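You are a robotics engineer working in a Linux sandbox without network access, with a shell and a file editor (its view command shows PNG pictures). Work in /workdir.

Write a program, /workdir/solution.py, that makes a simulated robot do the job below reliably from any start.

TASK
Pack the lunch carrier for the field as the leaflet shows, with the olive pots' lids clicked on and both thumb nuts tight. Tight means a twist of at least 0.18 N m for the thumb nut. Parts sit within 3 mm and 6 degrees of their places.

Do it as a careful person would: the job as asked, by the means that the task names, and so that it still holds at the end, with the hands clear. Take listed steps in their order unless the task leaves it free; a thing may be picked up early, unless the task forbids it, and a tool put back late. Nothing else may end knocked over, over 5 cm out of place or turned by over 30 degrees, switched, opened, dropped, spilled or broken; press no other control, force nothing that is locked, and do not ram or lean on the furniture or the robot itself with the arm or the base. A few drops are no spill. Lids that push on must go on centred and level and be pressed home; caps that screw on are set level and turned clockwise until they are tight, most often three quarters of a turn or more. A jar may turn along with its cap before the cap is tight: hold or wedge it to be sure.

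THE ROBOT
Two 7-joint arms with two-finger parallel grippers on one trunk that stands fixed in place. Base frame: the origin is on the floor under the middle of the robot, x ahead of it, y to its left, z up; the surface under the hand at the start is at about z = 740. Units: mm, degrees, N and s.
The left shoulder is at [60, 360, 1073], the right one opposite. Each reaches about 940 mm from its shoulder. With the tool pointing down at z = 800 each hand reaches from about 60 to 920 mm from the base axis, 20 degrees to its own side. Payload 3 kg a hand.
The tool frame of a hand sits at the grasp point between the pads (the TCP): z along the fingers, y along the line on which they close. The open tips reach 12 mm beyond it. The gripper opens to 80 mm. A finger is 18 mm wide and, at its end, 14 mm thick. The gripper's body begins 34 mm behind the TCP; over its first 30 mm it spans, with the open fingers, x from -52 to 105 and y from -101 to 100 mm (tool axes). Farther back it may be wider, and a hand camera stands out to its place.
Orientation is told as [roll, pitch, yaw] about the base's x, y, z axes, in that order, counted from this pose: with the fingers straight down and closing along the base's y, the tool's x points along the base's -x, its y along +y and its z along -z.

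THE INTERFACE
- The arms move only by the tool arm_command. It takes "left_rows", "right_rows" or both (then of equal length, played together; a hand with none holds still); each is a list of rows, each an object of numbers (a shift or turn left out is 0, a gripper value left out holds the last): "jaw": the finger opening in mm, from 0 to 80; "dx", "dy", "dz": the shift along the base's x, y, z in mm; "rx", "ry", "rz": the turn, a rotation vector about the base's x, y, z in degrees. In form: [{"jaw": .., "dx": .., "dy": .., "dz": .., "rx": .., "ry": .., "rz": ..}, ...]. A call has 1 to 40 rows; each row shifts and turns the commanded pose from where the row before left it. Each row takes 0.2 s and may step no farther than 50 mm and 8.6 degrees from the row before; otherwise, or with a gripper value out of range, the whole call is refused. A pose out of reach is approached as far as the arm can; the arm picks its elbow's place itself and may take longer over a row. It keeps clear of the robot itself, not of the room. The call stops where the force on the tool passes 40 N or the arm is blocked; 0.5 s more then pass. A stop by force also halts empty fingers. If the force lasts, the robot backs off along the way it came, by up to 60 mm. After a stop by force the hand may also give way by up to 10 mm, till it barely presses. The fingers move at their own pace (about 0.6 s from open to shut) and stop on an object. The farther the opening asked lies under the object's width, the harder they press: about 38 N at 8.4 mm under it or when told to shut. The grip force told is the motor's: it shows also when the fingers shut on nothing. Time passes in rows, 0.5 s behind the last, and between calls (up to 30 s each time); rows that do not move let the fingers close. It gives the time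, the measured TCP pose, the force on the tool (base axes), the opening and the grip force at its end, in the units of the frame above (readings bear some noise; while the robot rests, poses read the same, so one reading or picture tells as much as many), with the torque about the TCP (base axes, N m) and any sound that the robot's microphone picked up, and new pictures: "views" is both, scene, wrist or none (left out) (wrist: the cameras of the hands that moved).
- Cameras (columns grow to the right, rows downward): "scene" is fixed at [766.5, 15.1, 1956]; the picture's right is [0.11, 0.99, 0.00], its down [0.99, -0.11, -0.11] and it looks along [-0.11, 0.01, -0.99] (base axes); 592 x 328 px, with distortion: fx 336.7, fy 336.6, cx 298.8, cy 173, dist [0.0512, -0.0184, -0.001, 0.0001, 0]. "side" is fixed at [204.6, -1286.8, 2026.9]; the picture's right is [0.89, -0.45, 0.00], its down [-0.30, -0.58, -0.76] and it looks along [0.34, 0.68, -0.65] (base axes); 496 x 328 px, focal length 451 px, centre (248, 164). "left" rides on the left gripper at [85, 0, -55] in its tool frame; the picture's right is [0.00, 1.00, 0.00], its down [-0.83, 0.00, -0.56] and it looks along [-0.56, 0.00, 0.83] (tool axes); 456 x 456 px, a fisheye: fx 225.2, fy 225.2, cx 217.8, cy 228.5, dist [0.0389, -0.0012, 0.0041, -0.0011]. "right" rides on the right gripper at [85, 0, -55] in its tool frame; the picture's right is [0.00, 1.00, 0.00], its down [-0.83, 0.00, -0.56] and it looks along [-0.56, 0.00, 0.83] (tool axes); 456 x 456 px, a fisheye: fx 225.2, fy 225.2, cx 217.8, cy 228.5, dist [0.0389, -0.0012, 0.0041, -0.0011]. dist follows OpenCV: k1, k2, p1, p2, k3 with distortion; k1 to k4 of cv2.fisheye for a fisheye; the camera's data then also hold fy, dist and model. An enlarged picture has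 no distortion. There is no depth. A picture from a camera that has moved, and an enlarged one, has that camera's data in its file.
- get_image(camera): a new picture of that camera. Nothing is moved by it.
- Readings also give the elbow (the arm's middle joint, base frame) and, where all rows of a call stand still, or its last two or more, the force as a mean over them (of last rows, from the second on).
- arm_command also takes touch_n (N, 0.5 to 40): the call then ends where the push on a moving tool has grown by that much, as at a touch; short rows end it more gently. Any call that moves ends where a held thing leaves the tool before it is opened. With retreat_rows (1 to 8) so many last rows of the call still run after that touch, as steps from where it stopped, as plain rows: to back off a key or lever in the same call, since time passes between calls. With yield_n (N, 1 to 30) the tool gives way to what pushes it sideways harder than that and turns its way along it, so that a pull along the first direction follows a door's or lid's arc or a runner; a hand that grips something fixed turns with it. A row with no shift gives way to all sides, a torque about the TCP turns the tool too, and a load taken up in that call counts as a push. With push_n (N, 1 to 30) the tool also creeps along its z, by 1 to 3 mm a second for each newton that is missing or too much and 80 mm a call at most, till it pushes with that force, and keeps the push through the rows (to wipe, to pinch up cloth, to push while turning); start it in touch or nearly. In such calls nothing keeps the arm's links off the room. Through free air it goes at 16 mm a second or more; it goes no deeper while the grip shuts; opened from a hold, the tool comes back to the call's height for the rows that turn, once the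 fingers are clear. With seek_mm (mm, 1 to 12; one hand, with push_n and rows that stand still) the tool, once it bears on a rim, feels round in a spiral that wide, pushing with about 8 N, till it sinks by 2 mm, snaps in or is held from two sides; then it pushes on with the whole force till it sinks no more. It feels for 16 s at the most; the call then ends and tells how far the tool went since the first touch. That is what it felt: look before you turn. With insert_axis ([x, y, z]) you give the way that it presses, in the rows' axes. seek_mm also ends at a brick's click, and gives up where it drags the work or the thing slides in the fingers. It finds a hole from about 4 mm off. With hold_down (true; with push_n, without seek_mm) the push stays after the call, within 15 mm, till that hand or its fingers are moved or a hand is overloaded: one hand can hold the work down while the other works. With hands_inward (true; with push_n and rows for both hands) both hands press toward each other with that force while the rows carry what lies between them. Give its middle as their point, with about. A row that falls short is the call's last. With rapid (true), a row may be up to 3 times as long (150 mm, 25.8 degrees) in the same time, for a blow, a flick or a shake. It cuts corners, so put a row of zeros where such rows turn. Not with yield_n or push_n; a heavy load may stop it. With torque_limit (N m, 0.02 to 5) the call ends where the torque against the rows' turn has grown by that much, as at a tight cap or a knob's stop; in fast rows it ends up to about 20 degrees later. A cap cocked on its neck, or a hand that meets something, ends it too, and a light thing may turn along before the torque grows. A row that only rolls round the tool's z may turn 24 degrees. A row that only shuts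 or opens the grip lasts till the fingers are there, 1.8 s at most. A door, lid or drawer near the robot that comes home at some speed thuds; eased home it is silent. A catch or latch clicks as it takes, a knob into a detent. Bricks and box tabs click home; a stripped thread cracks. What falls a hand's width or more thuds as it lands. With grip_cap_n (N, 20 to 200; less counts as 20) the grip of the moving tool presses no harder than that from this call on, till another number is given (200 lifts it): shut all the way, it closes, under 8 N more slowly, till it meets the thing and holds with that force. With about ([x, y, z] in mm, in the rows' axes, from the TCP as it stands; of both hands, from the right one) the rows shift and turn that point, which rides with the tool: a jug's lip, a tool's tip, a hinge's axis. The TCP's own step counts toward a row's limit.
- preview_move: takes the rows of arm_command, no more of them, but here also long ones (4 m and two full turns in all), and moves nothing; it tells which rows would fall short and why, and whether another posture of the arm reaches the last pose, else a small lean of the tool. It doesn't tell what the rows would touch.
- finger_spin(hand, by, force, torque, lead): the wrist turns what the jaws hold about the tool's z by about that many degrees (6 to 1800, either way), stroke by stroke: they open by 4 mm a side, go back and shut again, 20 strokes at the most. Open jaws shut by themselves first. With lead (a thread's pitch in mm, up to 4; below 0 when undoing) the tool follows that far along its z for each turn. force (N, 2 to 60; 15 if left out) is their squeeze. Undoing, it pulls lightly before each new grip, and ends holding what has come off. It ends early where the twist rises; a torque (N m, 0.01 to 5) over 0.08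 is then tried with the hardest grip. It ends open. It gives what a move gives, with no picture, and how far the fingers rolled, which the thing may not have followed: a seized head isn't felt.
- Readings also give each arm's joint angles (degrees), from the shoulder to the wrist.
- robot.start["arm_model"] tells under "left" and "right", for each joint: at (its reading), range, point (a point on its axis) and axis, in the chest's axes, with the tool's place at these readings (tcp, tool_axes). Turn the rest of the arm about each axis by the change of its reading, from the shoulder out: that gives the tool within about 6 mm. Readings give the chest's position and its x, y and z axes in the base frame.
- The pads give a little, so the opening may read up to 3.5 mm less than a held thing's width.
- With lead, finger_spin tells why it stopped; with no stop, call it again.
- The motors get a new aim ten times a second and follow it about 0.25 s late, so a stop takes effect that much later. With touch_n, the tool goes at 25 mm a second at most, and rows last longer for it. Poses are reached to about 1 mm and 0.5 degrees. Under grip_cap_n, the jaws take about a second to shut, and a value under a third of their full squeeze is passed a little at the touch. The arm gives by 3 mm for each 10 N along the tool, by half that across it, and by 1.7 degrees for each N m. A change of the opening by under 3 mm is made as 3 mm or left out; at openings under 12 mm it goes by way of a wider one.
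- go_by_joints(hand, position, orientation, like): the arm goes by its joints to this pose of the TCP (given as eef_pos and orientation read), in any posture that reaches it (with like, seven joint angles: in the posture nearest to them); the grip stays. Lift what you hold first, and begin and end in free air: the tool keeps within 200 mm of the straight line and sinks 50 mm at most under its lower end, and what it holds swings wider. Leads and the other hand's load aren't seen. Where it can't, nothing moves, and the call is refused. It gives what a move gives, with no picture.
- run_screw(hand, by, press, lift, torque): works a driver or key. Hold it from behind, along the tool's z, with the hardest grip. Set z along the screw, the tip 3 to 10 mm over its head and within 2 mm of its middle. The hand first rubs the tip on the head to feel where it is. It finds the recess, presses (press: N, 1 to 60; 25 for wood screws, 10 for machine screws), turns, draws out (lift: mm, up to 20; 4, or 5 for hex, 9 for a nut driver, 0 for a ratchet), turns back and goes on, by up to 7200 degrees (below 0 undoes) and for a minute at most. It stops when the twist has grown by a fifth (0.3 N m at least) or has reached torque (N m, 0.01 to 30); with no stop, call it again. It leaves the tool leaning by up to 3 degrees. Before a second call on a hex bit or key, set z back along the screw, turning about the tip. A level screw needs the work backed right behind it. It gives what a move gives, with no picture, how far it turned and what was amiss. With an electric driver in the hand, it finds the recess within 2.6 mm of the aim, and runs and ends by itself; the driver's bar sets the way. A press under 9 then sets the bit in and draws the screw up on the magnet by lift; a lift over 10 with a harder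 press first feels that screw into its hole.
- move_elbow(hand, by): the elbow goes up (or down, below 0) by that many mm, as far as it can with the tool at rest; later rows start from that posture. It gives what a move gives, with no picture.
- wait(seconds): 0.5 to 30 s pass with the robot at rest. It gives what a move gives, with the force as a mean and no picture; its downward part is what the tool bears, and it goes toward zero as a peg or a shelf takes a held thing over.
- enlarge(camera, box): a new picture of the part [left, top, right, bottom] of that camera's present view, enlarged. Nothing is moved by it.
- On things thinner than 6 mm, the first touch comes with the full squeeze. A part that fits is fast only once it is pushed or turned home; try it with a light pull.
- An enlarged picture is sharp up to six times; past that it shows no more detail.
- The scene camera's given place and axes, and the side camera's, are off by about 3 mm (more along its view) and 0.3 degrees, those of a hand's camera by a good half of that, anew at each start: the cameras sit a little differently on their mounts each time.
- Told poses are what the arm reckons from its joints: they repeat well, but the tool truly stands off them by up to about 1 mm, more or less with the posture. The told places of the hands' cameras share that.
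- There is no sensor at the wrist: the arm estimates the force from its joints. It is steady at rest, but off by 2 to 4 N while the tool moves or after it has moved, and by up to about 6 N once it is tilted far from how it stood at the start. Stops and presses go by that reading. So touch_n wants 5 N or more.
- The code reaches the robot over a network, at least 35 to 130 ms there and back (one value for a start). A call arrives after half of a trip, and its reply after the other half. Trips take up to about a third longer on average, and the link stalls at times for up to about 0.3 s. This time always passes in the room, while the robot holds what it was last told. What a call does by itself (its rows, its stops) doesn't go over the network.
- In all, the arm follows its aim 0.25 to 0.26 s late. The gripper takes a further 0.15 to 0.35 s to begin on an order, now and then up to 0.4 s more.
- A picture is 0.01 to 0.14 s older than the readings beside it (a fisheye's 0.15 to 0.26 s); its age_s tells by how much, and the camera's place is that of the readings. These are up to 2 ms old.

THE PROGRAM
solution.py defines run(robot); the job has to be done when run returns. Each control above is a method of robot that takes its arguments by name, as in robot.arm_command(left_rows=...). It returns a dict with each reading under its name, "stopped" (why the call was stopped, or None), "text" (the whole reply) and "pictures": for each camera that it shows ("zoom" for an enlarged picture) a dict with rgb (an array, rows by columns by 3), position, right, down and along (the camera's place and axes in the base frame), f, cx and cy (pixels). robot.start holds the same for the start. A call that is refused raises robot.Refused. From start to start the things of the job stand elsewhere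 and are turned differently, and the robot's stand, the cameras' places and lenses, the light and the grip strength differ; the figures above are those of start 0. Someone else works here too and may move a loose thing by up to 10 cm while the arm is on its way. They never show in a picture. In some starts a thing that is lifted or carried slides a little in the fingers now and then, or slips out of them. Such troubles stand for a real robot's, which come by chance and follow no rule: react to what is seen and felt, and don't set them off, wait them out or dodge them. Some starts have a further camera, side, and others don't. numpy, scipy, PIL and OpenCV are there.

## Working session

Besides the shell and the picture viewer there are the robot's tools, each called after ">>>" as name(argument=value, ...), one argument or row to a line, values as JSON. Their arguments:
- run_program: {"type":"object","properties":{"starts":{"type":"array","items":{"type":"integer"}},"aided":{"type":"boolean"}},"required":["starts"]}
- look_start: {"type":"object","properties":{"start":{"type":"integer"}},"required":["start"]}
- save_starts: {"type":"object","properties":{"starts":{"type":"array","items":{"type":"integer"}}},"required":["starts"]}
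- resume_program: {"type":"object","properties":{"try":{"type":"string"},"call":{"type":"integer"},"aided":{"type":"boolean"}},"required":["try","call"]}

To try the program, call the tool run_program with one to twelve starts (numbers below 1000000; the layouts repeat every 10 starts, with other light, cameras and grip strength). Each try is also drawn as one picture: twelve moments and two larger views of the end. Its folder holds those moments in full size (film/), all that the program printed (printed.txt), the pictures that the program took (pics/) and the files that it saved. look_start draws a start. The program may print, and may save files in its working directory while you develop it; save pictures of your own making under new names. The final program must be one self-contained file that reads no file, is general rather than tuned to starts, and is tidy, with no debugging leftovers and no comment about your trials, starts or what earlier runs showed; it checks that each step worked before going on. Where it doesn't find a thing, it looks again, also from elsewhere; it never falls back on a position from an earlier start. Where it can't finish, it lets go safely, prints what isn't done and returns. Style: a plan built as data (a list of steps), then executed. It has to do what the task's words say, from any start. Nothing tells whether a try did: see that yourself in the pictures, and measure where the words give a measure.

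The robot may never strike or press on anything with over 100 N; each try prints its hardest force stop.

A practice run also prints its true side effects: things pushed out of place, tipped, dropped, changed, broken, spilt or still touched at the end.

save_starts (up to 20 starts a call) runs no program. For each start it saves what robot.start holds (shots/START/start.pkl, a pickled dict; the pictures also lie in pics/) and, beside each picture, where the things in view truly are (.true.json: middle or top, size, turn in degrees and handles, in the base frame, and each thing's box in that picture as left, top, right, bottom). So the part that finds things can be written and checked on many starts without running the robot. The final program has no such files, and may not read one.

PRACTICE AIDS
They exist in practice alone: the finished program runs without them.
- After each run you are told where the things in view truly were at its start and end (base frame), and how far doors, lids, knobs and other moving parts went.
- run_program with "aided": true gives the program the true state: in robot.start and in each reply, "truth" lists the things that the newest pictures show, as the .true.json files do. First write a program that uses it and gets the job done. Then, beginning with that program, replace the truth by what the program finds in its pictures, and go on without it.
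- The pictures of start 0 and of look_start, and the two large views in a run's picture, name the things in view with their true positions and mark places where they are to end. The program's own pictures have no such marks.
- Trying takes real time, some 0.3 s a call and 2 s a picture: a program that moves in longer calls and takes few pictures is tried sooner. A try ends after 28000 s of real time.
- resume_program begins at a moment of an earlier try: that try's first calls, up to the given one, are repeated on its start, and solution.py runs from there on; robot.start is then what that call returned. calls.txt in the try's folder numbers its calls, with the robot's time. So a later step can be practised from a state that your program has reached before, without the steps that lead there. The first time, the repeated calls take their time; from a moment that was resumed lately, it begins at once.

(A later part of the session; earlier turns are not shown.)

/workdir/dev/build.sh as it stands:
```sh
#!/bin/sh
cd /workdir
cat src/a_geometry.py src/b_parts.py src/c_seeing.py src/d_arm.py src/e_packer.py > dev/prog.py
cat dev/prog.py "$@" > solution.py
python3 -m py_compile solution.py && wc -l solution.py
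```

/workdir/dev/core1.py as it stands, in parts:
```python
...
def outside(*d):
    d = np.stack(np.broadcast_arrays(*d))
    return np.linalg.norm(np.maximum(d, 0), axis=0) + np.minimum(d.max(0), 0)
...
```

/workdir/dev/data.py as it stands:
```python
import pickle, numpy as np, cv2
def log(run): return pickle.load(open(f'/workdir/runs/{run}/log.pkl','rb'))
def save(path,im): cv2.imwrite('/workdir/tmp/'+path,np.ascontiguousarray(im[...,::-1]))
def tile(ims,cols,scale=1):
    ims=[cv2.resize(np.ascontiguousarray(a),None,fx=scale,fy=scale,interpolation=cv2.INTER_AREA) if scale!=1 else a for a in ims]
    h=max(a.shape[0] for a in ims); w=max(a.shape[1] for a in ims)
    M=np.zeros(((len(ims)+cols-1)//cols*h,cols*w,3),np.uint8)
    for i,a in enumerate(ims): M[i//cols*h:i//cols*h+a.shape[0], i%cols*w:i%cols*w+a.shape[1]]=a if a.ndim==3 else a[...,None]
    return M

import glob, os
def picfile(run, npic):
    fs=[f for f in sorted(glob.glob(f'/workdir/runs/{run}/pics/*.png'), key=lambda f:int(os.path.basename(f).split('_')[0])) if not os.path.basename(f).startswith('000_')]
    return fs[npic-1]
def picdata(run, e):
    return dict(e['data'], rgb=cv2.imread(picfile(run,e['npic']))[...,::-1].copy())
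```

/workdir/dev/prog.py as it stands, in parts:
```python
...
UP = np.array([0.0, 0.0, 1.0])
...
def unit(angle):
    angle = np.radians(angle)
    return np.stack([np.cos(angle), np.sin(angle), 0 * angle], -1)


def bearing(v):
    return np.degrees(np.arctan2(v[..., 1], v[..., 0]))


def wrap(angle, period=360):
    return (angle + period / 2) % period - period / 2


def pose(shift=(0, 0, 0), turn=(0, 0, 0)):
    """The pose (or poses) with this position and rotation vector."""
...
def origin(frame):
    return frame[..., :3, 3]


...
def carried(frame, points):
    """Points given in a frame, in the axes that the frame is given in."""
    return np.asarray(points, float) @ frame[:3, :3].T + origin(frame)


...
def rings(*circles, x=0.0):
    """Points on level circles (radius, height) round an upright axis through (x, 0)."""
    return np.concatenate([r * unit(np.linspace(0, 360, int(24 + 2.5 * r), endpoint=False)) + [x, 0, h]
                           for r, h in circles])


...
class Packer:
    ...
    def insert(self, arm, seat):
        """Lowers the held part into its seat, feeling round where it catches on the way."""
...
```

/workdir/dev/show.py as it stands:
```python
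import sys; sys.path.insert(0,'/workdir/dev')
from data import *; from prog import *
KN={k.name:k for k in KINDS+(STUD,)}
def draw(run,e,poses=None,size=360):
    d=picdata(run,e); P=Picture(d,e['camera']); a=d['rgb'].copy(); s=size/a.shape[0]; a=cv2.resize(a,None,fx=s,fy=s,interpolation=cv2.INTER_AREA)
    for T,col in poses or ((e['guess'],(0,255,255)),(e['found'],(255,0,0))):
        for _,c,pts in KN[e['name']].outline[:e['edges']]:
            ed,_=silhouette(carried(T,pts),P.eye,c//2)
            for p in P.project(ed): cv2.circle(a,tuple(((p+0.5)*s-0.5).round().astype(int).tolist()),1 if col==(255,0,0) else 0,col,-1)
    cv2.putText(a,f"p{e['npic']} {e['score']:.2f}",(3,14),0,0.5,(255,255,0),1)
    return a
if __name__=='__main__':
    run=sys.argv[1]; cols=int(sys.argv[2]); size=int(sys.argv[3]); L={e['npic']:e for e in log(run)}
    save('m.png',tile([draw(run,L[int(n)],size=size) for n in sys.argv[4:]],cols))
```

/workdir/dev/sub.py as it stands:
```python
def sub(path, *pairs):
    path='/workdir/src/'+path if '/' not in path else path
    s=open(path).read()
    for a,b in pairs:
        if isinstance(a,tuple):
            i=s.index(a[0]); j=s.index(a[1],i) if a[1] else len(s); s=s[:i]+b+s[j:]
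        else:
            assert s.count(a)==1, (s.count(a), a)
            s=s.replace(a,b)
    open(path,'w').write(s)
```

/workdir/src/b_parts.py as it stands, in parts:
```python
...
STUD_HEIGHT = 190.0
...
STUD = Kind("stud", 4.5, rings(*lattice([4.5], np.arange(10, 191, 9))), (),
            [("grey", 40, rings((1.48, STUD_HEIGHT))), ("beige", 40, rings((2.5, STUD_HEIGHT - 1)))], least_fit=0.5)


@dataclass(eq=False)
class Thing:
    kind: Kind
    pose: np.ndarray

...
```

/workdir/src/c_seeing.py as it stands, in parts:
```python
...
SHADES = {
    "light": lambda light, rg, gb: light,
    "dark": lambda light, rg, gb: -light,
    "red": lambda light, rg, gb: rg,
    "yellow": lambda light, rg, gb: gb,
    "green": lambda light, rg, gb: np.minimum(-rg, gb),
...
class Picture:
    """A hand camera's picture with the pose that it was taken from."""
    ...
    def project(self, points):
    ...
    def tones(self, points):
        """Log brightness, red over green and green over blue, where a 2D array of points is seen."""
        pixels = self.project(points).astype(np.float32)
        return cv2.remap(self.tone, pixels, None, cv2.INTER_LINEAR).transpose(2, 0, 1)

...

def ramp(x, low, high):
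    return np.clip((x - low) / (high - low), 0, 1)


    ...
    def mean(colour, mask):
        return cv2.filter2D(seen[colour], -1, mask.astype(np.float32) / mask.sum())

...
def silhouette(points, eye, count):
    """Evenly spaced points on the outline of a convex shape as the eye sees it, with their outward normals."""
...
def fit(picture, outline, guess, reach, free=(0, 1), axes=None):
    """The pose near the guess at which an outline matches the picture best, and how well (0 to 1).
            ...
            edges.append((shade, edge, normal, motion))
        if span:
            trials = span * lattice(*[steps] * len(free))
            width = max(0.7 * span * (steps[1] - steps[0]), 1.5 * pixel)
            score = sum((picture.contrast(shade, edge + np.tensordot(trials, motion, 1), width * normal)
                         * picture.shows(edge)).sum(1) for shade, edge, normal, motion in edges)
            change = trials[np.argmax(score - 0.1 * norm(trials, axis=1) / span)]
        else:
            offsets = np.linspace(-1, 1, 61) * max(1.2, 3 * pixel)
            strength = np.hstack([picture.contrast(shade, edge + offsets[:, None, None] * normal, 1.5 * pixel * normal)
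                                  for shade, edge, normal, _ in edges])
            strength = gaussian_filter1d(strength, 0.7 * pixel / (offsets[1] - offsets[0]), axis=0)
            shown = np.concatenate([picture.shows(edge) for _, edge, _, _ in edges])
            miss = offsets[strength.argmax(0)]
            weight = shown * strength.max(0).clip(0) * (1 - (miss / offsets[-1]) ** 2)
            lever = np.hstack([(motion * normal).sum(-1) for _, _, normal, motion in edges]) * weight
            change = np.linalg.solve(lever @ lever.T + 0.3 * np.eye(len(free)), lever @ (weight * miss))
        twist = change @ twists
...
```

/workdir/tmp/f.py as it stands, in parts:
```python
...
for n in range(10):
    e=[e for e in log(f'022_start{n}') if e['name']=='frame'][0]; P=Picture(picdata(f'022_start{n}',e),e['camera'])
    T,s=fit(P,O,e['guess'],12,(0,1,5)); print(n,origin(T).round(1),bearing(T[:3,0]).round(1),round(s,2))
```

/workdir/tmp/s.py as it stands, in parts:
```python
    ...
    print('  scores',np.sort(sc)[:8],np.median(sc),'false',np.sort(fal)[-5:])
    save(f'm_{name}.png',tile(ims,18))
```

View /workdir/tmp/m.png

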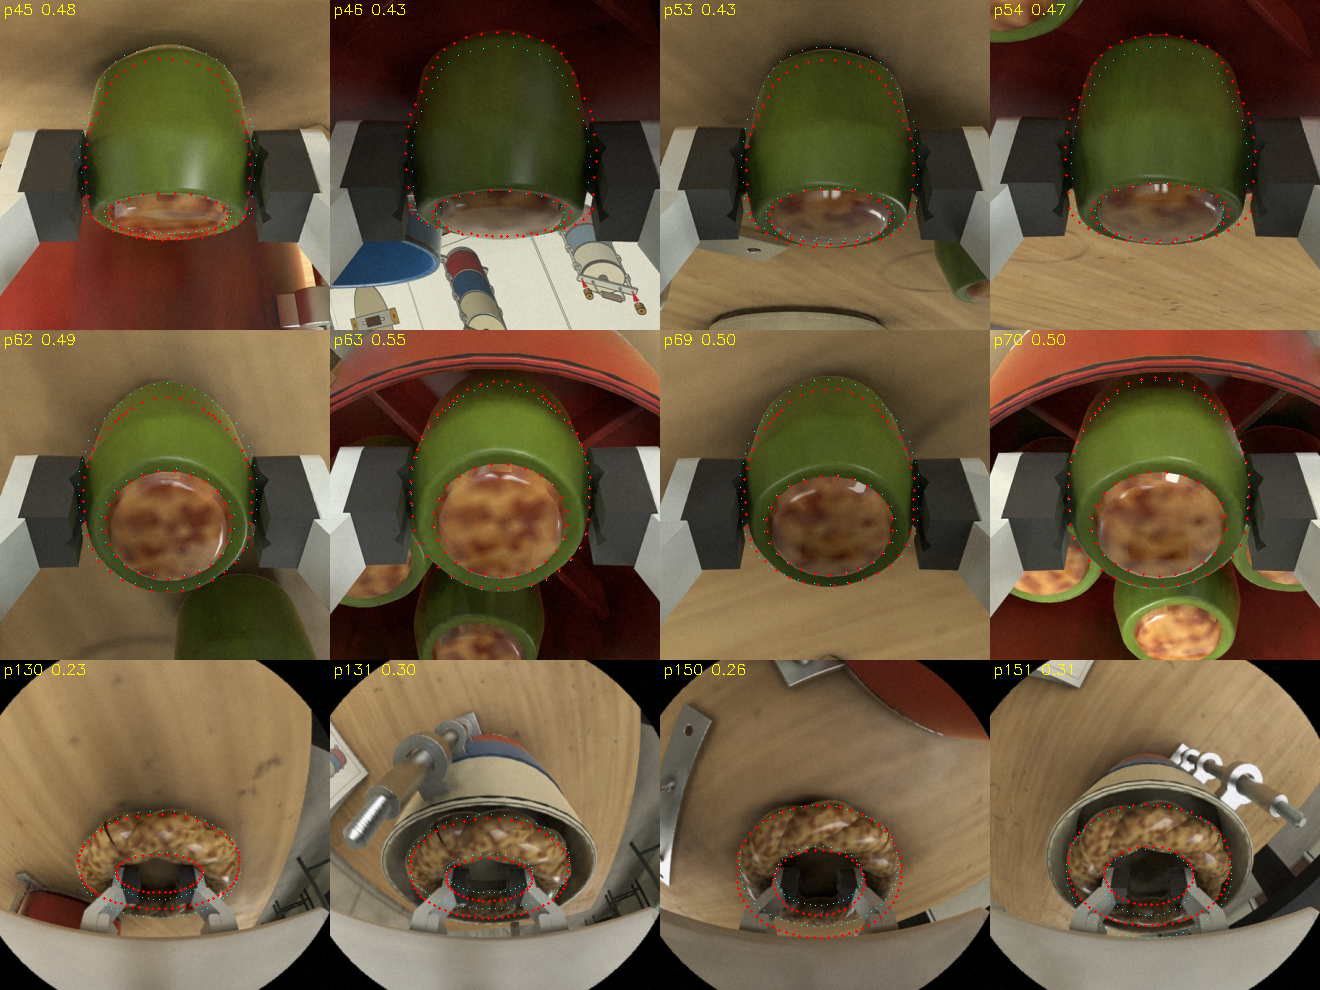

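```bash
cd /workdir; cat > dev/slides.py <<'E'
import sys; sys.path.insert(0,'/workdir/dev')
from data import *; from prog import *
np.set_printoptions(precision=1, suppress=True, linewidth=200)
NAMES = {"frame":"carrier frame","red tin":"red lunch tin","blue tin":"blue lunch tin","cream tin":"cream lunch tin","pepper":"stuffed pepper","olive pot":"olive pot","pot lid":"olive pot lid","bread":"sesame bread ring","carrier lid":"carrier lid","handle":"carrier handle","thumb nut":"thumb nut"}
def true_of(e):
    t=e['truth']; t=t['things'] if isinstance(t,dict) else t
    t=[o for o in t or [] if o['name']==NAMES[e['name']]]
    if not t: return None
    o=min(t,key=lambda o:norm(np.array(o['centre'])-origin(e['guess'])))
    return o if norm(np.array(o['centre'])-origin(e['guess']))<60 else None
def carries(run):
    out=[]; prev=None
    for e in log(run):
        if e['axes'] is None: prev=None; continue
        if prev is None: out.append([])
        out[-1].append(e); prev=e
    return out
if __name__=='__main__':
  for run in sys.argv[1:]:
    print(run)
    for c in carries(run):
        os_=[true_of(e) for e in c]
        if len(c)<2 or None in os_[:2]: continue
        p=[carried(inv(e['axes']),o['centre']) for e,o in zip(c,os_) if o]
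        print('  %-12s p%d'%(c[0]['name'],c[0]['npic']),p[1]-p[0],'tilt',os_[1]['tilt'],'dyaw %.0f'%wrap(os_[1]['yaw']-os_[0]['yaw']-bearing(c[1]['axes'][:3,1])+bearing(c[0]['axes'][:3,1]),180))
E
python3 dev/slides.py 023_start10 023_start12; python3 dev/show.py 023_start10 4 300 173 174 175 184 185 192 194 121
```

```text
023_start10
  red tin      p32 [-0.7 -0.4  0.1] tilt 1 dyaw 1
  pepper       p45 [0.1 0.  0.1] tilt 0 dyaw -0
  pepper       p53 [0.3 0.2 0.2] tilt 0 dyaw 0
  pepper       p62 [-0.3  0.1  0.3] tilt 0 dyaw 0
  pepper       p69 [-0.1  0.  -0.3] tilt 0 dyaw 1
  blue tin     p77 [-1.   0.1 -0.2] tilt 1 dyaw -0
  olive pot    p85 [ 0.3  0.1 -0.2] tilt 0 dyaw 0
  olive pot    p92 [-0.6 -0.1  0.3] tilt 0 dyaw 0
  pot lid      p99 [ 0.6  0.7 -0.4] tilt 1 dyaw -0
  pot lid      p107 [-0.6  0.   0.2] tilt 0 dyaw -1
  cream tin    p116 [ 0.2 -0.5  0.8] tilt 1 dyaw 0
  bread        p130 [ 0.3 -0.5 -0. ] tilt 0 dyaw -0
  bread        p150 [-0.6 -0.4 -0.5] tilt 0 dyaw -1
  carrier lid  p157 [0.6 0.3 0. ] tilt 0 dyaw -0
  handle       p165 [ 0.2  0.4 -0.4] tilt 0 dyaw 0
  thumb nut    p189 [-0.4  0.3  0.2] tilt 0 dyaw 0
023_start12
  red tin      p41 [-0.1 -0.1  0.8] tilt 1 dyaw 0
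  pepper       p51 [ 0.7  0.1 -0. ] tilt 1 dyaw -1
  pepper       p60 [-1.3 -0.5  0.3] tilt 0 dyaw 1
  pepper       p69 [-0.1 -0.  -0.7] tilt 1 dyaw -0
  pepper       p78 [0.5 0.8 0.4] tilt 0 dyaw 0
  pepper       p90 [-0.3  0.2 -0.3] tilt 0 dyaw -1
  pepper       p110 [ 0.3  0.2 -0.3] tilt 0 dyaw 0
```

View /workdir/tmp/m.png

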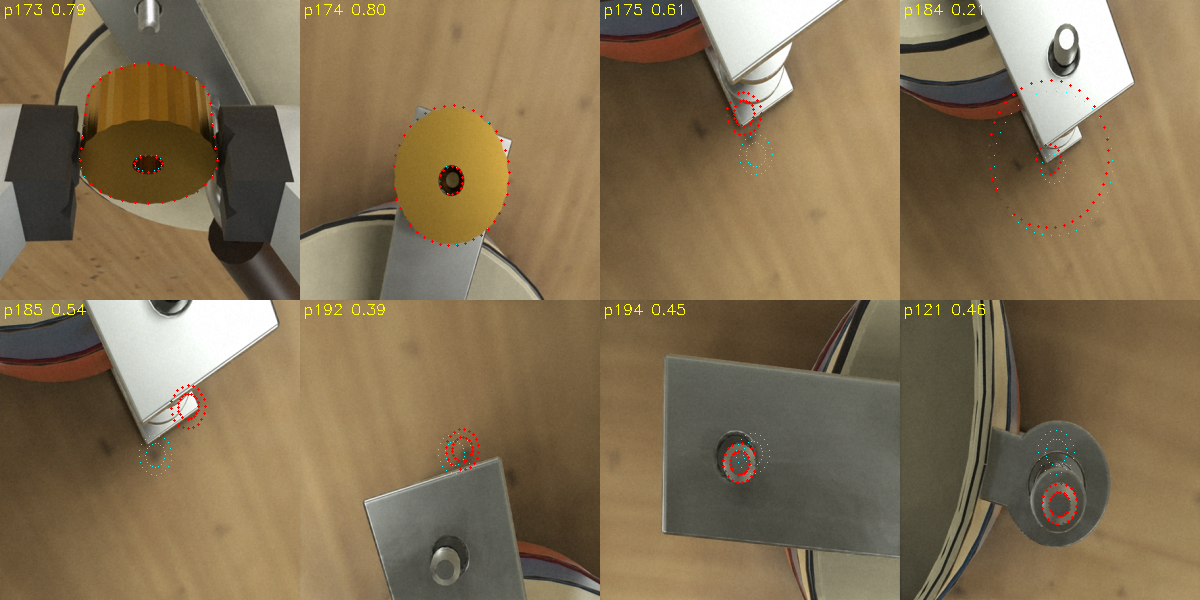

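```bash
cd /workdir; R=runs/023_start10; ls $R/film; sed -n '/^#897 /,/^#909 /p' $R/texts.txt | grep -v "left_\|chest\|elbow\|joint" | cut -c1-200 | paste -sd' ' | sed 's/ #/\n#/g; s/  */ /g; s/right_//g'
```

```text
00_0s.png
01_70s.png
02_109s.png
03_177s.png
04_302s.png
05_422s.png
06_655s.png
07_857s.png
08_1063s.png
09_1318s.png
10_1545s.png
11_1930s.png
#897 arm_command {'rows': (8, {'dx': 22.6, 'dy': -81.6, 'dz': -13.4, 'rx': 0.0, 'ry': 0.0, 'rz': -40.7}, None)} clock: 1591.3 eef_pos: [772.6, -78.4, 987.3] orientation: [0.0, -0.1, 64.6] wrist_force: [-1.1, 2.9, 0.0] mean force: [-1.27, 2.49, 0.05] ft_torque: [-0.4, -0.18, 0.14] finger_gap: 32.4 finger_force: 0.1
#898 arm_command {'rows': (1, {'dx': 0, 'dy': 0, 'dz': 0, 'rx': 0, 'ry': 0, 'rz': 0}, 40.0)} clock: 1592.6 eef_pos: [772.6, -78.3, 987.3] orientation: [0.0, -0.1, 64.6] wrist_force: [-1.2, 2.8, 0.0] mean force: [-1.15, 2.84, 0.02] ft_torque: [-0.39, -0.18, 0.15] finger_gap: 40.2 finger_force: 0.1
#899 arm_command {'rows': (5, {'dx': 0.1, 'dy': -0.6, 'dz': -14.8, 'rx': -0.1, 'ry': 0.0, 'rz': 0.0}, None), 'touch_n': 7} clock: 1594.2 eef_pos: [773.0, -79.4, 972.5] orientation: [0.0, -0.1, 64.6] wrist_force: [-1.4, 1.8, 0.2] mean force: [-1.3, 2.04, 0.2] ft_torque: [-0.29, -0.28, 0.09] finger_gap: 40.2 finger_force: 0.1
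#900 arm_command {'rows': (3, {'dx': -0.3, 'dy': 0.5, 'dz': -0.0, 'rx': -0.1, 'ry': 0.0, 'rz': 0.0}, None)} clock: 1595.4 eef_pos: [773.0, -79.4, 972.5] orientation: [0.0, 0.4, 64.6] wrist_force: [-2.6, 1.7, -0.7] mean force: [-2.52, 1.61, -0.54] ft_torque: [-0.14, -0.27, 0.07] finger_gap: 40.2 finger_force: 0.1
#901 arm_command {'rows': (3, {'dx': -0.3, 'dy': 0.5, 'dz': -0.0, 'rx': 0.4, 'ry': -0.2, 'rz': 0.0}, None)} clock: 1596.7 eef_pos: [772.0, -78.8, 972.7] orientation: [0.0, -0.1, 64.6] wrist_force: [-1.4, 2.4, -1.3] mean force: [-1.37, 2.14, -1.21] ft_torque: [-0.28, -0.05, 0.21] finger_gap: 40.2 finger_force: 0.0
#902 arm_command {'rows': (3, {'dx': 0.7, 'dy': -0.1, 'dz': -0.2, 'rx': -0.1, 'ry': 0.0, 'rz': 0.0}, None)} clock: 1597.9 eef_pos: [773.5, -78.4, 972.8] orientation: [0.0, -0.1, 64.6] wrist_force: [-1.3, 2.0, -1.7] mean force: [-1.27, 2.15, -1.54] ft_torque: [-0.35, -0.01, 0.17] finger_gap: 40.2 finger_force: 0.0
#903 arm_command {'rows': (9, {'dx': -0.8, 'dy': -0.5, 'dz': -30.3, 'rx': -0.1, 'ry': 0.0, 'rz': 0.0}, None), 'touch_n': 7} clock: 1600.3 eef_pos: [772.4, -79.1, 942.2] orientation: [0.0, -0.1, 64.6] wrist_force: [-0.2, 0.7, 1.1] mean force: [-0.07, 0.75, 0.99] ft_torque: [-0.15, 0.02, 0.3] finger_gap: 40.2 finger_force: 0.1
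#904 arm_command {'rows': (3, {'dx': 0.3, 'dy': 0.2, 'dz': 0.3, 'rx': -0.1, 'ry': 0.0, 'rz': 0.0}, None)} clock: 1601.6 eef_pos: [772.5, -79.1, 942.3] orientation: [0.0, -0.1, 64.6] wrist_force: [-0.2, 0.7, 1.1] mean force: [-0.21, 0.68, 1.11] ft_torque: [-0.15, 0.03, 0.31] finger_gap: 40.2 finger_force: 0.0
#905 arm_command {'rows': (1, {'dx': 0, 'dy': 0, 'dz': 0, 'rx': 0, 'ry': 0, 'rz': 0}, 0.0), 'grip_cap_n': 25} clock: 1603.0 eef_pos: [772.5, -79.1, 942.2] orientation: [0.0, -0.1, 64.6] wrist_force: [-0.1, 0.7, 1.2] mean force: [-0.17, 0.68, 1.14] ft_torque: [-0.15, 0.02, 0.3] finger_gap: 26.4 finger_force: 23.3
#906 finger_spin {'hand': 'right', 'by': 900, 'force': 15, 'torque': 0.07, 'lead': 0.8} clock: 1654.6 eef_pos: [770.6, -77.8, 938.5] orientation: [-0.2, 0.0, 94.8] wrist_force: [-1.5, 1.3, 0.7] mean force: [-1.48, 1.34, 0.68] ft_torque: [-0.11, -0.18, 0.08] finger_gap: 0.0 finger_force: 21.0 fingers rolled: 330.0 strokes: 3 stopped: the grip shut on nothing
#907 finger_spin {'hand': 'right', 'by': 20, 'force': 15, 'torque': 0.26, 'lead': 0.8} clock: 1656.8 eef_pos: [770.6, -77.8, 938.5] orientation: [-0.2, 0.0, 94.8] wrist_force: [-1.5, 1.4, 0.7] mean force: [-1.51, 1.36, 0.7] ft_torque: [-0.12, -0.19, 0.08] finger_gap: 0.0 finger_force: 20.6 fingers rolled: 0.0 strokes: 0 stopped: the jaws are shut, and hold nothing
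#908 arm_command {'rows': (3, {'dx': 0.0, 'dy': 0.0, 'dz': 48.5, 'rx': 0.0, 'ry': 0.0, 'rz': 0.0}, None)} clock: 1658.0 eef_pos: [770.6, -78.3, 987.1] orientation: [-0.2, -0.1, 94.8] wrist_force: [-1.9, 0.3, 0.8] ft_torque: [-0.09, -0.17, 0.1] finger_gap: 0.0 finger_force: 20.1
#909 arm_command {'rows': (19, {'dx': -250.6, 'dy': -341.7, 'dz': 62.9, 'rx': 0.1, 'ry': 0.2, 'rz': -94.8}, None)}
```

View /workdir/runs/023_start10/film.png

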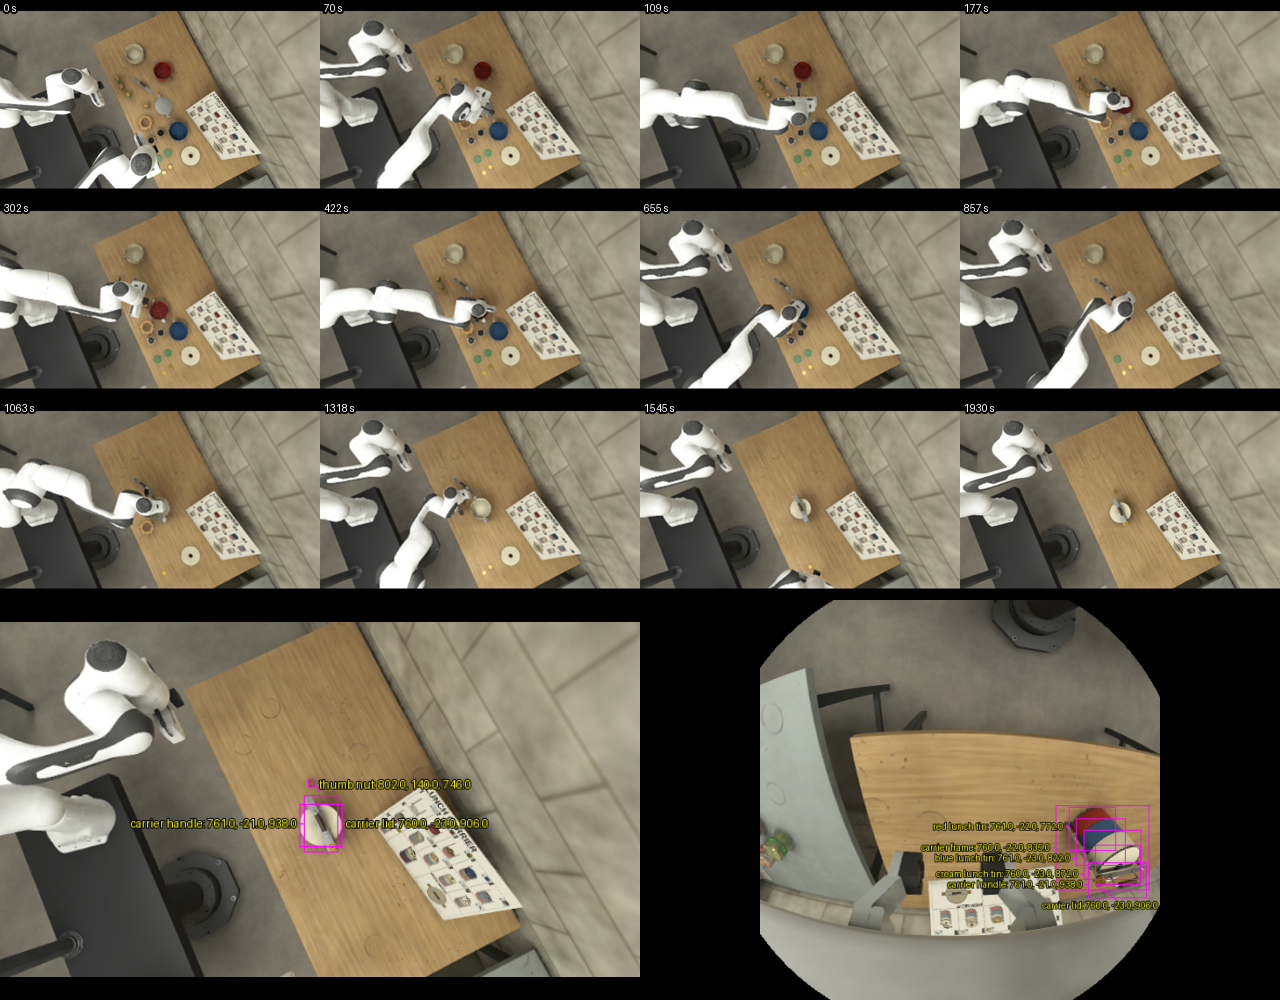

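```bash
cd /workdir; ls runs | head -30 | tr '\n' ' '; for r in runs/01[5-7]*; do echo $r; grep -n "finger_spin" -B1 $r/calls.txt | head -12; tail -25 $r/printed.txt | cut -c1-260; done
```

```text
002_start0 003_start0 004_start0 005_start0 006_start0 007_start0 008_start0 009_start0 009_start10 009_start20 010_start10 011_start10 012_start10 013_start10 014_start10 015_start10 016_start10 017_start10 018_start0 018_start1 018_start2 018_start3 018_start4 018_start5 018_start6 018_start7 018_start8 018_start9 019_start10 020_start10 runs/015_start10
   true frame [785.0, 7.0, 835.0] -89.0 0 [740.0, 930.0]
   true cream [786.0, 7.0, 872.0] -89.0 0 [845.0, 899.0]
   true bread [786.0, 6.0, 864.0] -77.0 0 [852.0, 876.0]
   true cover [786.0, 8.0, 906.0] -69.0 0 [895.0, 917.0]
[[-0.   1.   0.2]
 [ 1.   0.   0. ]
 [ 0.   0.2 -1. ]]
grip       [740.1 218.6 778.2] [12.2, 0.1, -63.9] F [-0.1  1.4 -1. ] T [-0.2, -0.16, 0.06] gap 14.1 35.9 t 506.1 
in         [783.9   7.5 958.9] [12.1, -0.2, -88.8] F [-1.   2.2  0.9] T [-0.27, -0.13, 0.07] gap 14.1 35.6 t 517.9 
STOP stopped in row 8 (left hand): the force on the tool changed by as much as was asked; the commanded pose now li
seated     [784.1   7.2 955.5] [12.1, 0.0, -88.8] F [-0.2  2.3  3.6] T [-0.19, -0.02, 0.1] gap 14.1 35.8 t 520.3 
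   left over [-0.1  0.2 -0.4]
off aim [-1.2 -1.8  1.4]
   true frame [785.0, 7.0, 835.0] -89.0 0 [740.0, 930.0]
   true cover [786.0, 8.0, 906.0] -69.0 0 [895.0, 917.0]
   true handle [785.0, 8.0, 938.0] -89.0 0 [918.0, 959.0]
   true nut [607.0, -391.0, 746.0] -78.0 0 [740.0, 753.0]
   true nut [662.0, -375.0, 746.0] -95.0 0 [740.0, 753.0]
off aim [-0.9 -2.4  1.7]
off aim [-1.  -2.   1.4]
off aim [-1.1 -2.   1.8]
grip       [ 606.8 -391.5  756.8] [-0.2, -0.1, 90.1] F [-1.3 -0.1 -0.3] T [0.09, 0.02, -0.08] gap 25.8 23.3 t 550.0 
STOP stopped in row 13 (right hand): the force on the tool changed by as much as was asked; the commanded pose now 
touch      [786.6 -71.9 943.2] [-0.1, 0.0, 90.1] F [-0.1  0.7 -1.2] T [0.04, 0.13, 0.25] gap 24.6 20.9 t 561.6 
   left over [ 0.2  0.1 -1.8]
runs/016_start10
320-320 561.8 s enlarge
321:321 569.1 s finger_spin
322-322 569.3 s get_image
323:323 598.5 s finger_spin
324-324 598.7 s get_image
325:325 661.5 s finger_spin
326-326 661.7 s get_image
327:327 730.9 s finger_spin
spin       [786.4 -71.9 943.1] [-0.1, -0.1, 0.0] F [-0.5  0.1 -0.5] T [0.01, 0.03, 0.17] gap 38.7 0.1 t 569.1 ['fingers rolled: 90.0', 'strokes: 2']
None ['stopped', 'text', 'clock', 'stops so far', 'fingers rolled', 'strokes', 'truth', 'pictures']
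     {'name': 'carrier frame', 'centre': [786.0, 7.0, 835.0], 'yaw': -89.0, 'tilt': 0, 'foot_top_z': [740.0, 930.0]}
     {'name': 'carrier handle', 'centre': [785.0, 7.0, 938.0], 'yaw': -89.0, 'tilt': 0, 'foot_top_z': [918.0, 959.0]}
     {'name': 'thumb nut', 'centre': [787.0, -72.0, 933.0], 'yaw': -157.0, 'tilt': 0, 'foot_top_z': [926.0, 939.0]}
spin       [787.2 -71.5 941.9] [-0.4, -0.5, 0.0] F [-1.9  0.9 -0.6] T [-0.19, -0.25, 0.11] gap 38.7 0.1 t 598.5 ['fingers rolled: 360.0', 'strokes: 3']
None ['stopped', 'text', 'clock', 'stops so far', 'fingers rolled', 'strokes', 'truth', 'pictures']
     {'name': 'carrier frame', 'centre': [786.0, 7.0, 835.0], 'yaw': -88.0, 'tilt': 0, 'foot_top_z': [740.0, 930.0]}
     {'name': 'carrier handle', 'centre': [785.0, 7.0, 938.0], 'yaw': -88.0, 'tilt': 0, 'foot_top_z': [918.0, 959.0]}
     {'name': 'thumb nut', 'centre': [788.0, -72.0, 932.0], 'yaw': -157.0, 'tilt': 0, 'foot_top_z': [925.0, 938.0]}
spin       [787.7 -72.2 940.6] [-0.9, -0.3, -0.5] F [-0.4  0.6 -0.6] T [-0.08, 0.09, 0.07] gap 38.7 0.1 t 661.5 ['fingers rolled: 900.0', 'strokes: 6']
None ['stopped', 'text', 'clock', 'stops so far', 'fingers rolled', 'strokes', 'truth', 'pictures']
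     {'name': 'carrier frame', 'centre': [786.0, 6.0, 835.0], 'yaw': -88.0, 'tilt': 0, 'foot_top_z': [740.0, 930.0]}
     {'name': 'carrier handle', 'centre': [786.0, 7.0, 938.0], 'yaw': -88.0, 'tilt': 0, 'foot_top_z': [918.0, 959.0]}
     {'name': 'thumb nut', 'centre': [789.0, -73.0, 930.0], 'yaw': 22.0, 'tilt': 0, 'foot_top_z': [923.0, 936.0]}
spin       [788.7 -73.1 938.9] [-1.0, 0.7, 83.2] F [-0.7  1.4 -0.1] T [-0.08, 0.1, 0.23] gap 38.7 0.2 t 730.9 ['fingers rolled: 804.0', 'strokes: 7']
the twist at the wrist rose to the torque asked for ['stopped', 'text', 'clock', 'stops so far', 'fingers rolled', 'strokes', 'truth', 'pictures']
     {'name': 'carrier frame', 'centre': [787.0, 5.0, 835.0], 'yaw': -88.0, 'tilt': 0, 'foot_top_z': [740.0, 930.0]}
     {'name': 'carrier handle', 'centre': [786.0, 6.0, 938.0], 'yaw': -88.0, 'tilt': 0, 'foot_top_z': [918.0, 959.0]}
     {'name': 'thumb nut', 'centre': [789.0, -74.0, 928.0], 'yaw': -73.0, 'tilt': 0, 'foot_top_z': [922.0, 935.0]}
runs/017_start10
320-320 561.8 s enlarge
321:321 569.1 s finger_spin
322-322 569.3 s get_image
323:323 598.5 s finger_spin
324-324 598.7 s get_image
325:325 661.5 s finger_spin
326-326 661.7 s get_image
327:327 730.9 s finger_spin
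grip       [788.7 -73.3 938.9] [-1.0, 0.7, 83.2] F [-0.7  1.4  0.1] T [-0.08, 0.11, 0.2] gap 24.3 36.0 t 732.4 
2 [-0.9, 0.7, 84.5] [-0.1, 0.14, -0.17] [0.1, 2.0, -1.3] 24.3 None
2 [-0.8, 0.6, 86.6] [-0.11, 0.09, -0.27] [-0.9, 1.9, 0.4] 24.3 None
2 [-0.9, 0.7, 88.8] [0.03, 0.1, -0.21] [0.5, 2.1, 0.2] 24.6 None
2 [-0.8, 0.6, 90.7] [-0.01, 0.04, -0.33] [-0.4, 1.9, 0.8] 24.6 None
2 [-0.8, 0.6, 92.6] [0.04, -0.23, -0.29] [-3.0, 2.8, 1.1] 24.3 None
2 [-0.8, 0.8, 94.7] [-0.32, -0.19, -0.12] [-3.0, 2.7, 1.4] 24.6 None
4 [-0.8, 0.8, 99.1] [0.01, -0.34, -0.1] [-2.4, 0.8, 1.2] 24.6 None
4 [-0.8, 0.8, 103.0] [-0.03, -0.04, 0.0] [-1.3, -0.2, 1.0] 24.6 None
4 [-0.7, 0.8, 107.1] [-0.12, -0.11, 0.23] [-1.3, 1.7, -0.2] 24.3 None
-4 [-0.9, 0.6, 103.3] [-0.1, -0.18, 0.11] [-1.3, 0.7, -0.2] 24.3 None
-4 [-0.8, 0.6, 99.5] [-0.06, -0.08, 0.2] [-1.8, 0.0, 0.1] 24.3 None
-4 [-0.8, 0.6, 95.6] [-0.19, -0.15, 0.27] [-1.1, 1.1, -0.6] 24.3 None
-4 [-0.9, 0.8, 91.6] [-0.02, -0.05, 0.41] [-0.2, 0.6, -1.0] 24.3 None
-4 [-0.8, 0.9, 87.7] [-0.04, -0.07, 0.56] [-1.5, 0.4, -1.8] 24.3 None
-4 [-0.8, 0.7, 83.9] [-0.19, -0.01, 0.39] [-0.6, -0.2, -0.6] 24.3 None
-4 [-0.9, 0.8, 79.6] [-0.06, 0.17, 0.37] [-1.7, 1.4, -0.8] 24.6 None
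-4 [-0.8, 0.6, 76.0] [-0.03, -0.1, 0.46] [-5.0, 2.2, -1.4] 24.6 None
-4 [-0.8, 0.6, 71.5] [-0.21, 0.06, 0.25] [-2.0, 2.8, -0.5] 24.6 None
-4 [-1.0, 0.6, 67.7] [0.05, -0.13, 0.33] [-3.0, 2.7, -0.2] 24.6 None
-4 [-0.8, 0.6, 64.0] [-0.25, -0.26, 0.33] [-7.0, 4.1, 0.5] 24.6 None
-4 [-0.9, 0.4, 59.8] [-0.19, 0.13, 0.18] [-3.3, 4.3, -0.4] 24.6 None
     carrier frame [810.0, 3.0, 835.0] -106.0
     thumb nut [789.0, -73.0, 928.0] -96.0
```

```bash
cd /workdir; cat > tmp/s3.py <<'E'
import sys; sys.path.insert(0,'/workdir/dev')
from data import *; from prog import *; import prog
np.set_printoptions(precision=2, suppress=True, linewidth=200)
H=190
def contrast(self, shade, points, outward):
    inner, outer = (self.tones(points + side * outward) for side in (-1, 1))
    if shade == "any":
        ray = points - self.eye; along = np.cross(ray / norm(ray, axis=-1, keepdims=True), outward)
        W=np.array([1,G,G])[:,None,None]
        step, sideways = norm(W*(inner - outer), axis=0), norm(W*(self.tones(points + along) - self.tones(points - along)), axis=0)
        return (step - sideways) / (step + sideways + C)
    step = SHADES[shade](*inner) - SHADES[shade](*outer)
    return step / (abs(step) + 0.1)
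Picture.contrast=contrast
runs=[f'022_start{n}' for n in range(10)]+['023_start10','023_start12']
D=[(run,e,Picture(picdata(run,e),e['camera'])) for run in runs for e in log(run) if e['name']=='stud' and not (run=='022_start8' and 'left' in e['step'])]
D=[d for i,d in enumerate(D) if d[0].startswith('023') or i%2]
def onedge(P,T,O):
    px=norm(P.eye-carried(T,H*UP))/P.data['f']; r=[]
    for sh,c,pts in O:
        ed,no=silhouette(carried(T,pts),P.eye,c); r.append(P.contrast(sh,ed[None],1.5*px*no).mean())
    return np.mean(r)
A=[("any", 40, rings((1.48, H))), ("any", 40, rings((2.5, H - 1)))]
for name,O,G,C in (('any',A,1,0.05),('any2',A,2,0.03),('mix',A+STUD.outline,1,0.05)):
    R=[]; ims=[]
    for i,(run,e,P) in enumerate(D):
        T,s=fit(P,O,e['guess'],10); tip=carried(T,H*UP)
        F,f=fit(P,O,pose(12*unit(40*i))@T,7)
        R.append((s,onedge(P,T,O),f,onedge(P,F,O)))
        c=P.project(tip); r=7*P.data['f']/norm(P.eye-tip)
        a=cv2.warpAffine(P.data['rgb'],np.array([[30/r,0,30-c[0]*30/r],[0,30/r,30-c[1]*30/r]]),(60,60)); cv2.circle(a,(30,30),1,(255,0,0),-1)
        cv2.putText(a,'%.2f'%R[-1][1],(0,9),0,0.35,(255,255,0),1); ims.append(a)
    R=np.array(R); print(name,len(R),'true',np.sort(R[:,0])[:14],'\n  on',np.sort(R[:,1])[:14],'\n  false',np.sort(R[:,2])[-4:],np.sort(R[:,3])[-4:])
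    save(f'm_{name}.png',tile([ims[i] for i in np.argsort(R[:,1])[:54]],18))
save('m.png',np.vstack([cv2.imread(f'/workdir/tmp/m_{n}.png')[...,::-1] for n in ('any','any2','mix')]))
E
python3 tmp/s3.py
```

```text
any 156 true [0.18 0.2  0.2  0.21 0.22 0.22 0.23 0.23 0.23 0.24 0.24 0.25 0.25 0.25] 
  on [0.06 0.1  0.1  0.11 0.15 0.17 0.17 0.18 0.19 0.2  0.23 0.24 0.24 0.25] 
  false [0.31 0.41 0.47 0.48] [0.26 0.32 0.38 0.45]
any2 156 true [0.22 0.24 0.24 0.24 0.25 0.26 0.27 0.27 0.28 0.28 0.28 0.28 0.28 0.29] 
  on [0.07 0.08 0.1  0.13 0.17 0.24 0.25 0.27 0.28 0.28 0.28 0.29 0.3  0.31] 
  false [0.33 0.44 0.46 0.51] [0.24 0.27 0.33 0.41]
mix 156 true [0.25 0.4  0.4  0.41 0.41 0.42 0.42 0.42 0.42 0.42 0.42 0.42 0.42 0.43] 
  on [0.03 0.05 0.18 0.35 0.39 0.43 0.43 0.44 0.44 0.45 0.45 0.45 0.46 0.46] 
  false [0.4  0.4  0.41 0.42] [0.22 0.22 0.23 0.23]
```

View /workdir/tmp/m.png

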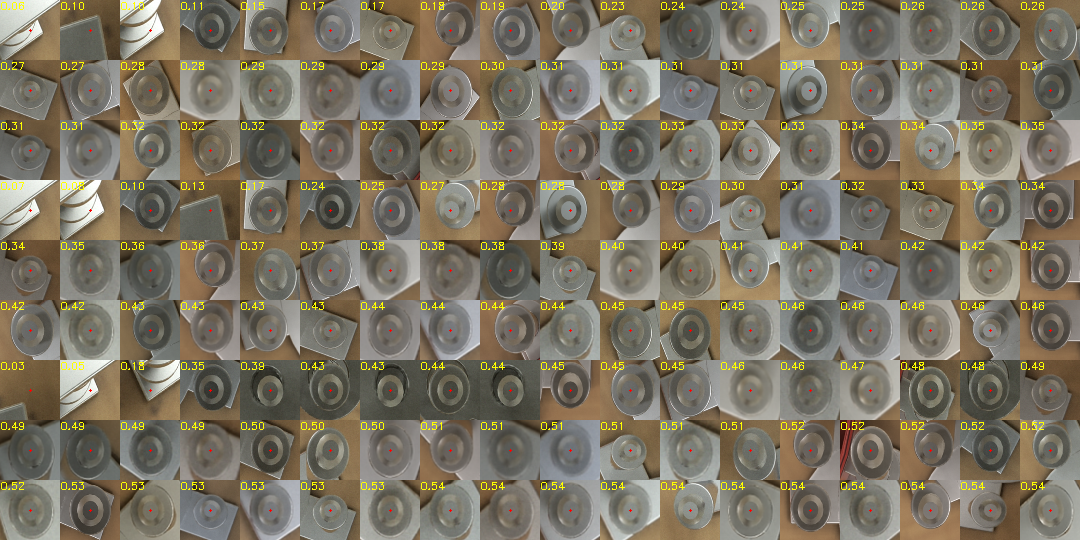

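```bash
cd /workdir/dev; python3 - <<'E'
from sub import sub
sub('c_seeing.py',
(('    def contrast(self','\n\ndef ramp'),'''    def contrast(self, shade, points, outward):
        """From -1 to 1: how much stronger the shade is inside these edge points than outside.

        Without a shade: how much more the picture changes across the edge than along it.
        """
        inner, outer = self.tones(points - outward), self.tones(points + outward)
        if shade is None:
            along = np.cross(points - self.eye, outward) / norm(points - self.eye, axis=-1, keepdims=True)
            across, along = norm(inner - outer, axis=0), norm(self.tones(points - along) - self.tones(points + along), axis=0)
            return (across - along) / (across + along + 0.05)
        step = SHADES[shade](*inner) - SHADES[shade](*outer)
        return step / (abs(step) + 0.1)
'''),
('''            offsets = np.linspace(-1, 1, 61) * max(1.2, 3 * pixel)
''','''            offsets = np.linspace(-1, 1, 61) * max(min(1.2, 0.1 * np.ptp(outline[0][2][:, 0])), 3 * pixel)
'''))
sub('b_parts.py',
(('            [("grey", 40, rings((1.48','\n\n\n@dataclass(eq'),'''            [(shade, 40, rings((1.48, STUD_HEIGHT))) for shade in ("grey", None)]
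            + [(shade, 40, rings((2.5, STUD_HEIGHT - 1))) for shade in ("beige", None)], least_fit=0.33)'''))
E
cd ..; dev/build.sh dev/debug.py; cat > tmp/s4.py <<'E'
import sys; sys.path.insert(0,'/workdir/dev')
from data import *; from prog import *; import prog
np.set_printoptions(precision=2, suppress=True, linewidth=200)
runs=[f'022_start{n}' for n in range(10)]+['023_start10','023_start12']
D=[(run,e,Picture(picdata(run,e),e['camera'])) for run in runs for e in log(run) if e['name']=='stud' and not (run=='022_start8' and 'left' in e['step'])]
D=[d for i,d in enumerate(D) if d[0].startswith('023') or i%2]
R=[]; O=STUD.outline
for i,(run,e,P) in enumerate(D):
    T,s=fit(P,O,e['guess'],10); R.append((s,fit(P,O,pose(12*unit(40*i))@T,7)[1],fit(P,O,pose(7*unit(40*i))@T,4)[1]))
R=np.array(R); print('true',np.sort(R[:,0])[:14],'false',np.sort(R[:,1])[-4:],np.sort(R[:,2])[-4:])
E
python3 tmp/s4.py
```

```text
1146 solution.py
true [0.13 0.19 0.21 0.34 0.38 0.43 0.43 0.43 0.44 0.44 0.44 0.44 0.45 0.45] false [0.25 0.26 0.27 0.27] [0.26 0.26 0.27 0.27]
```

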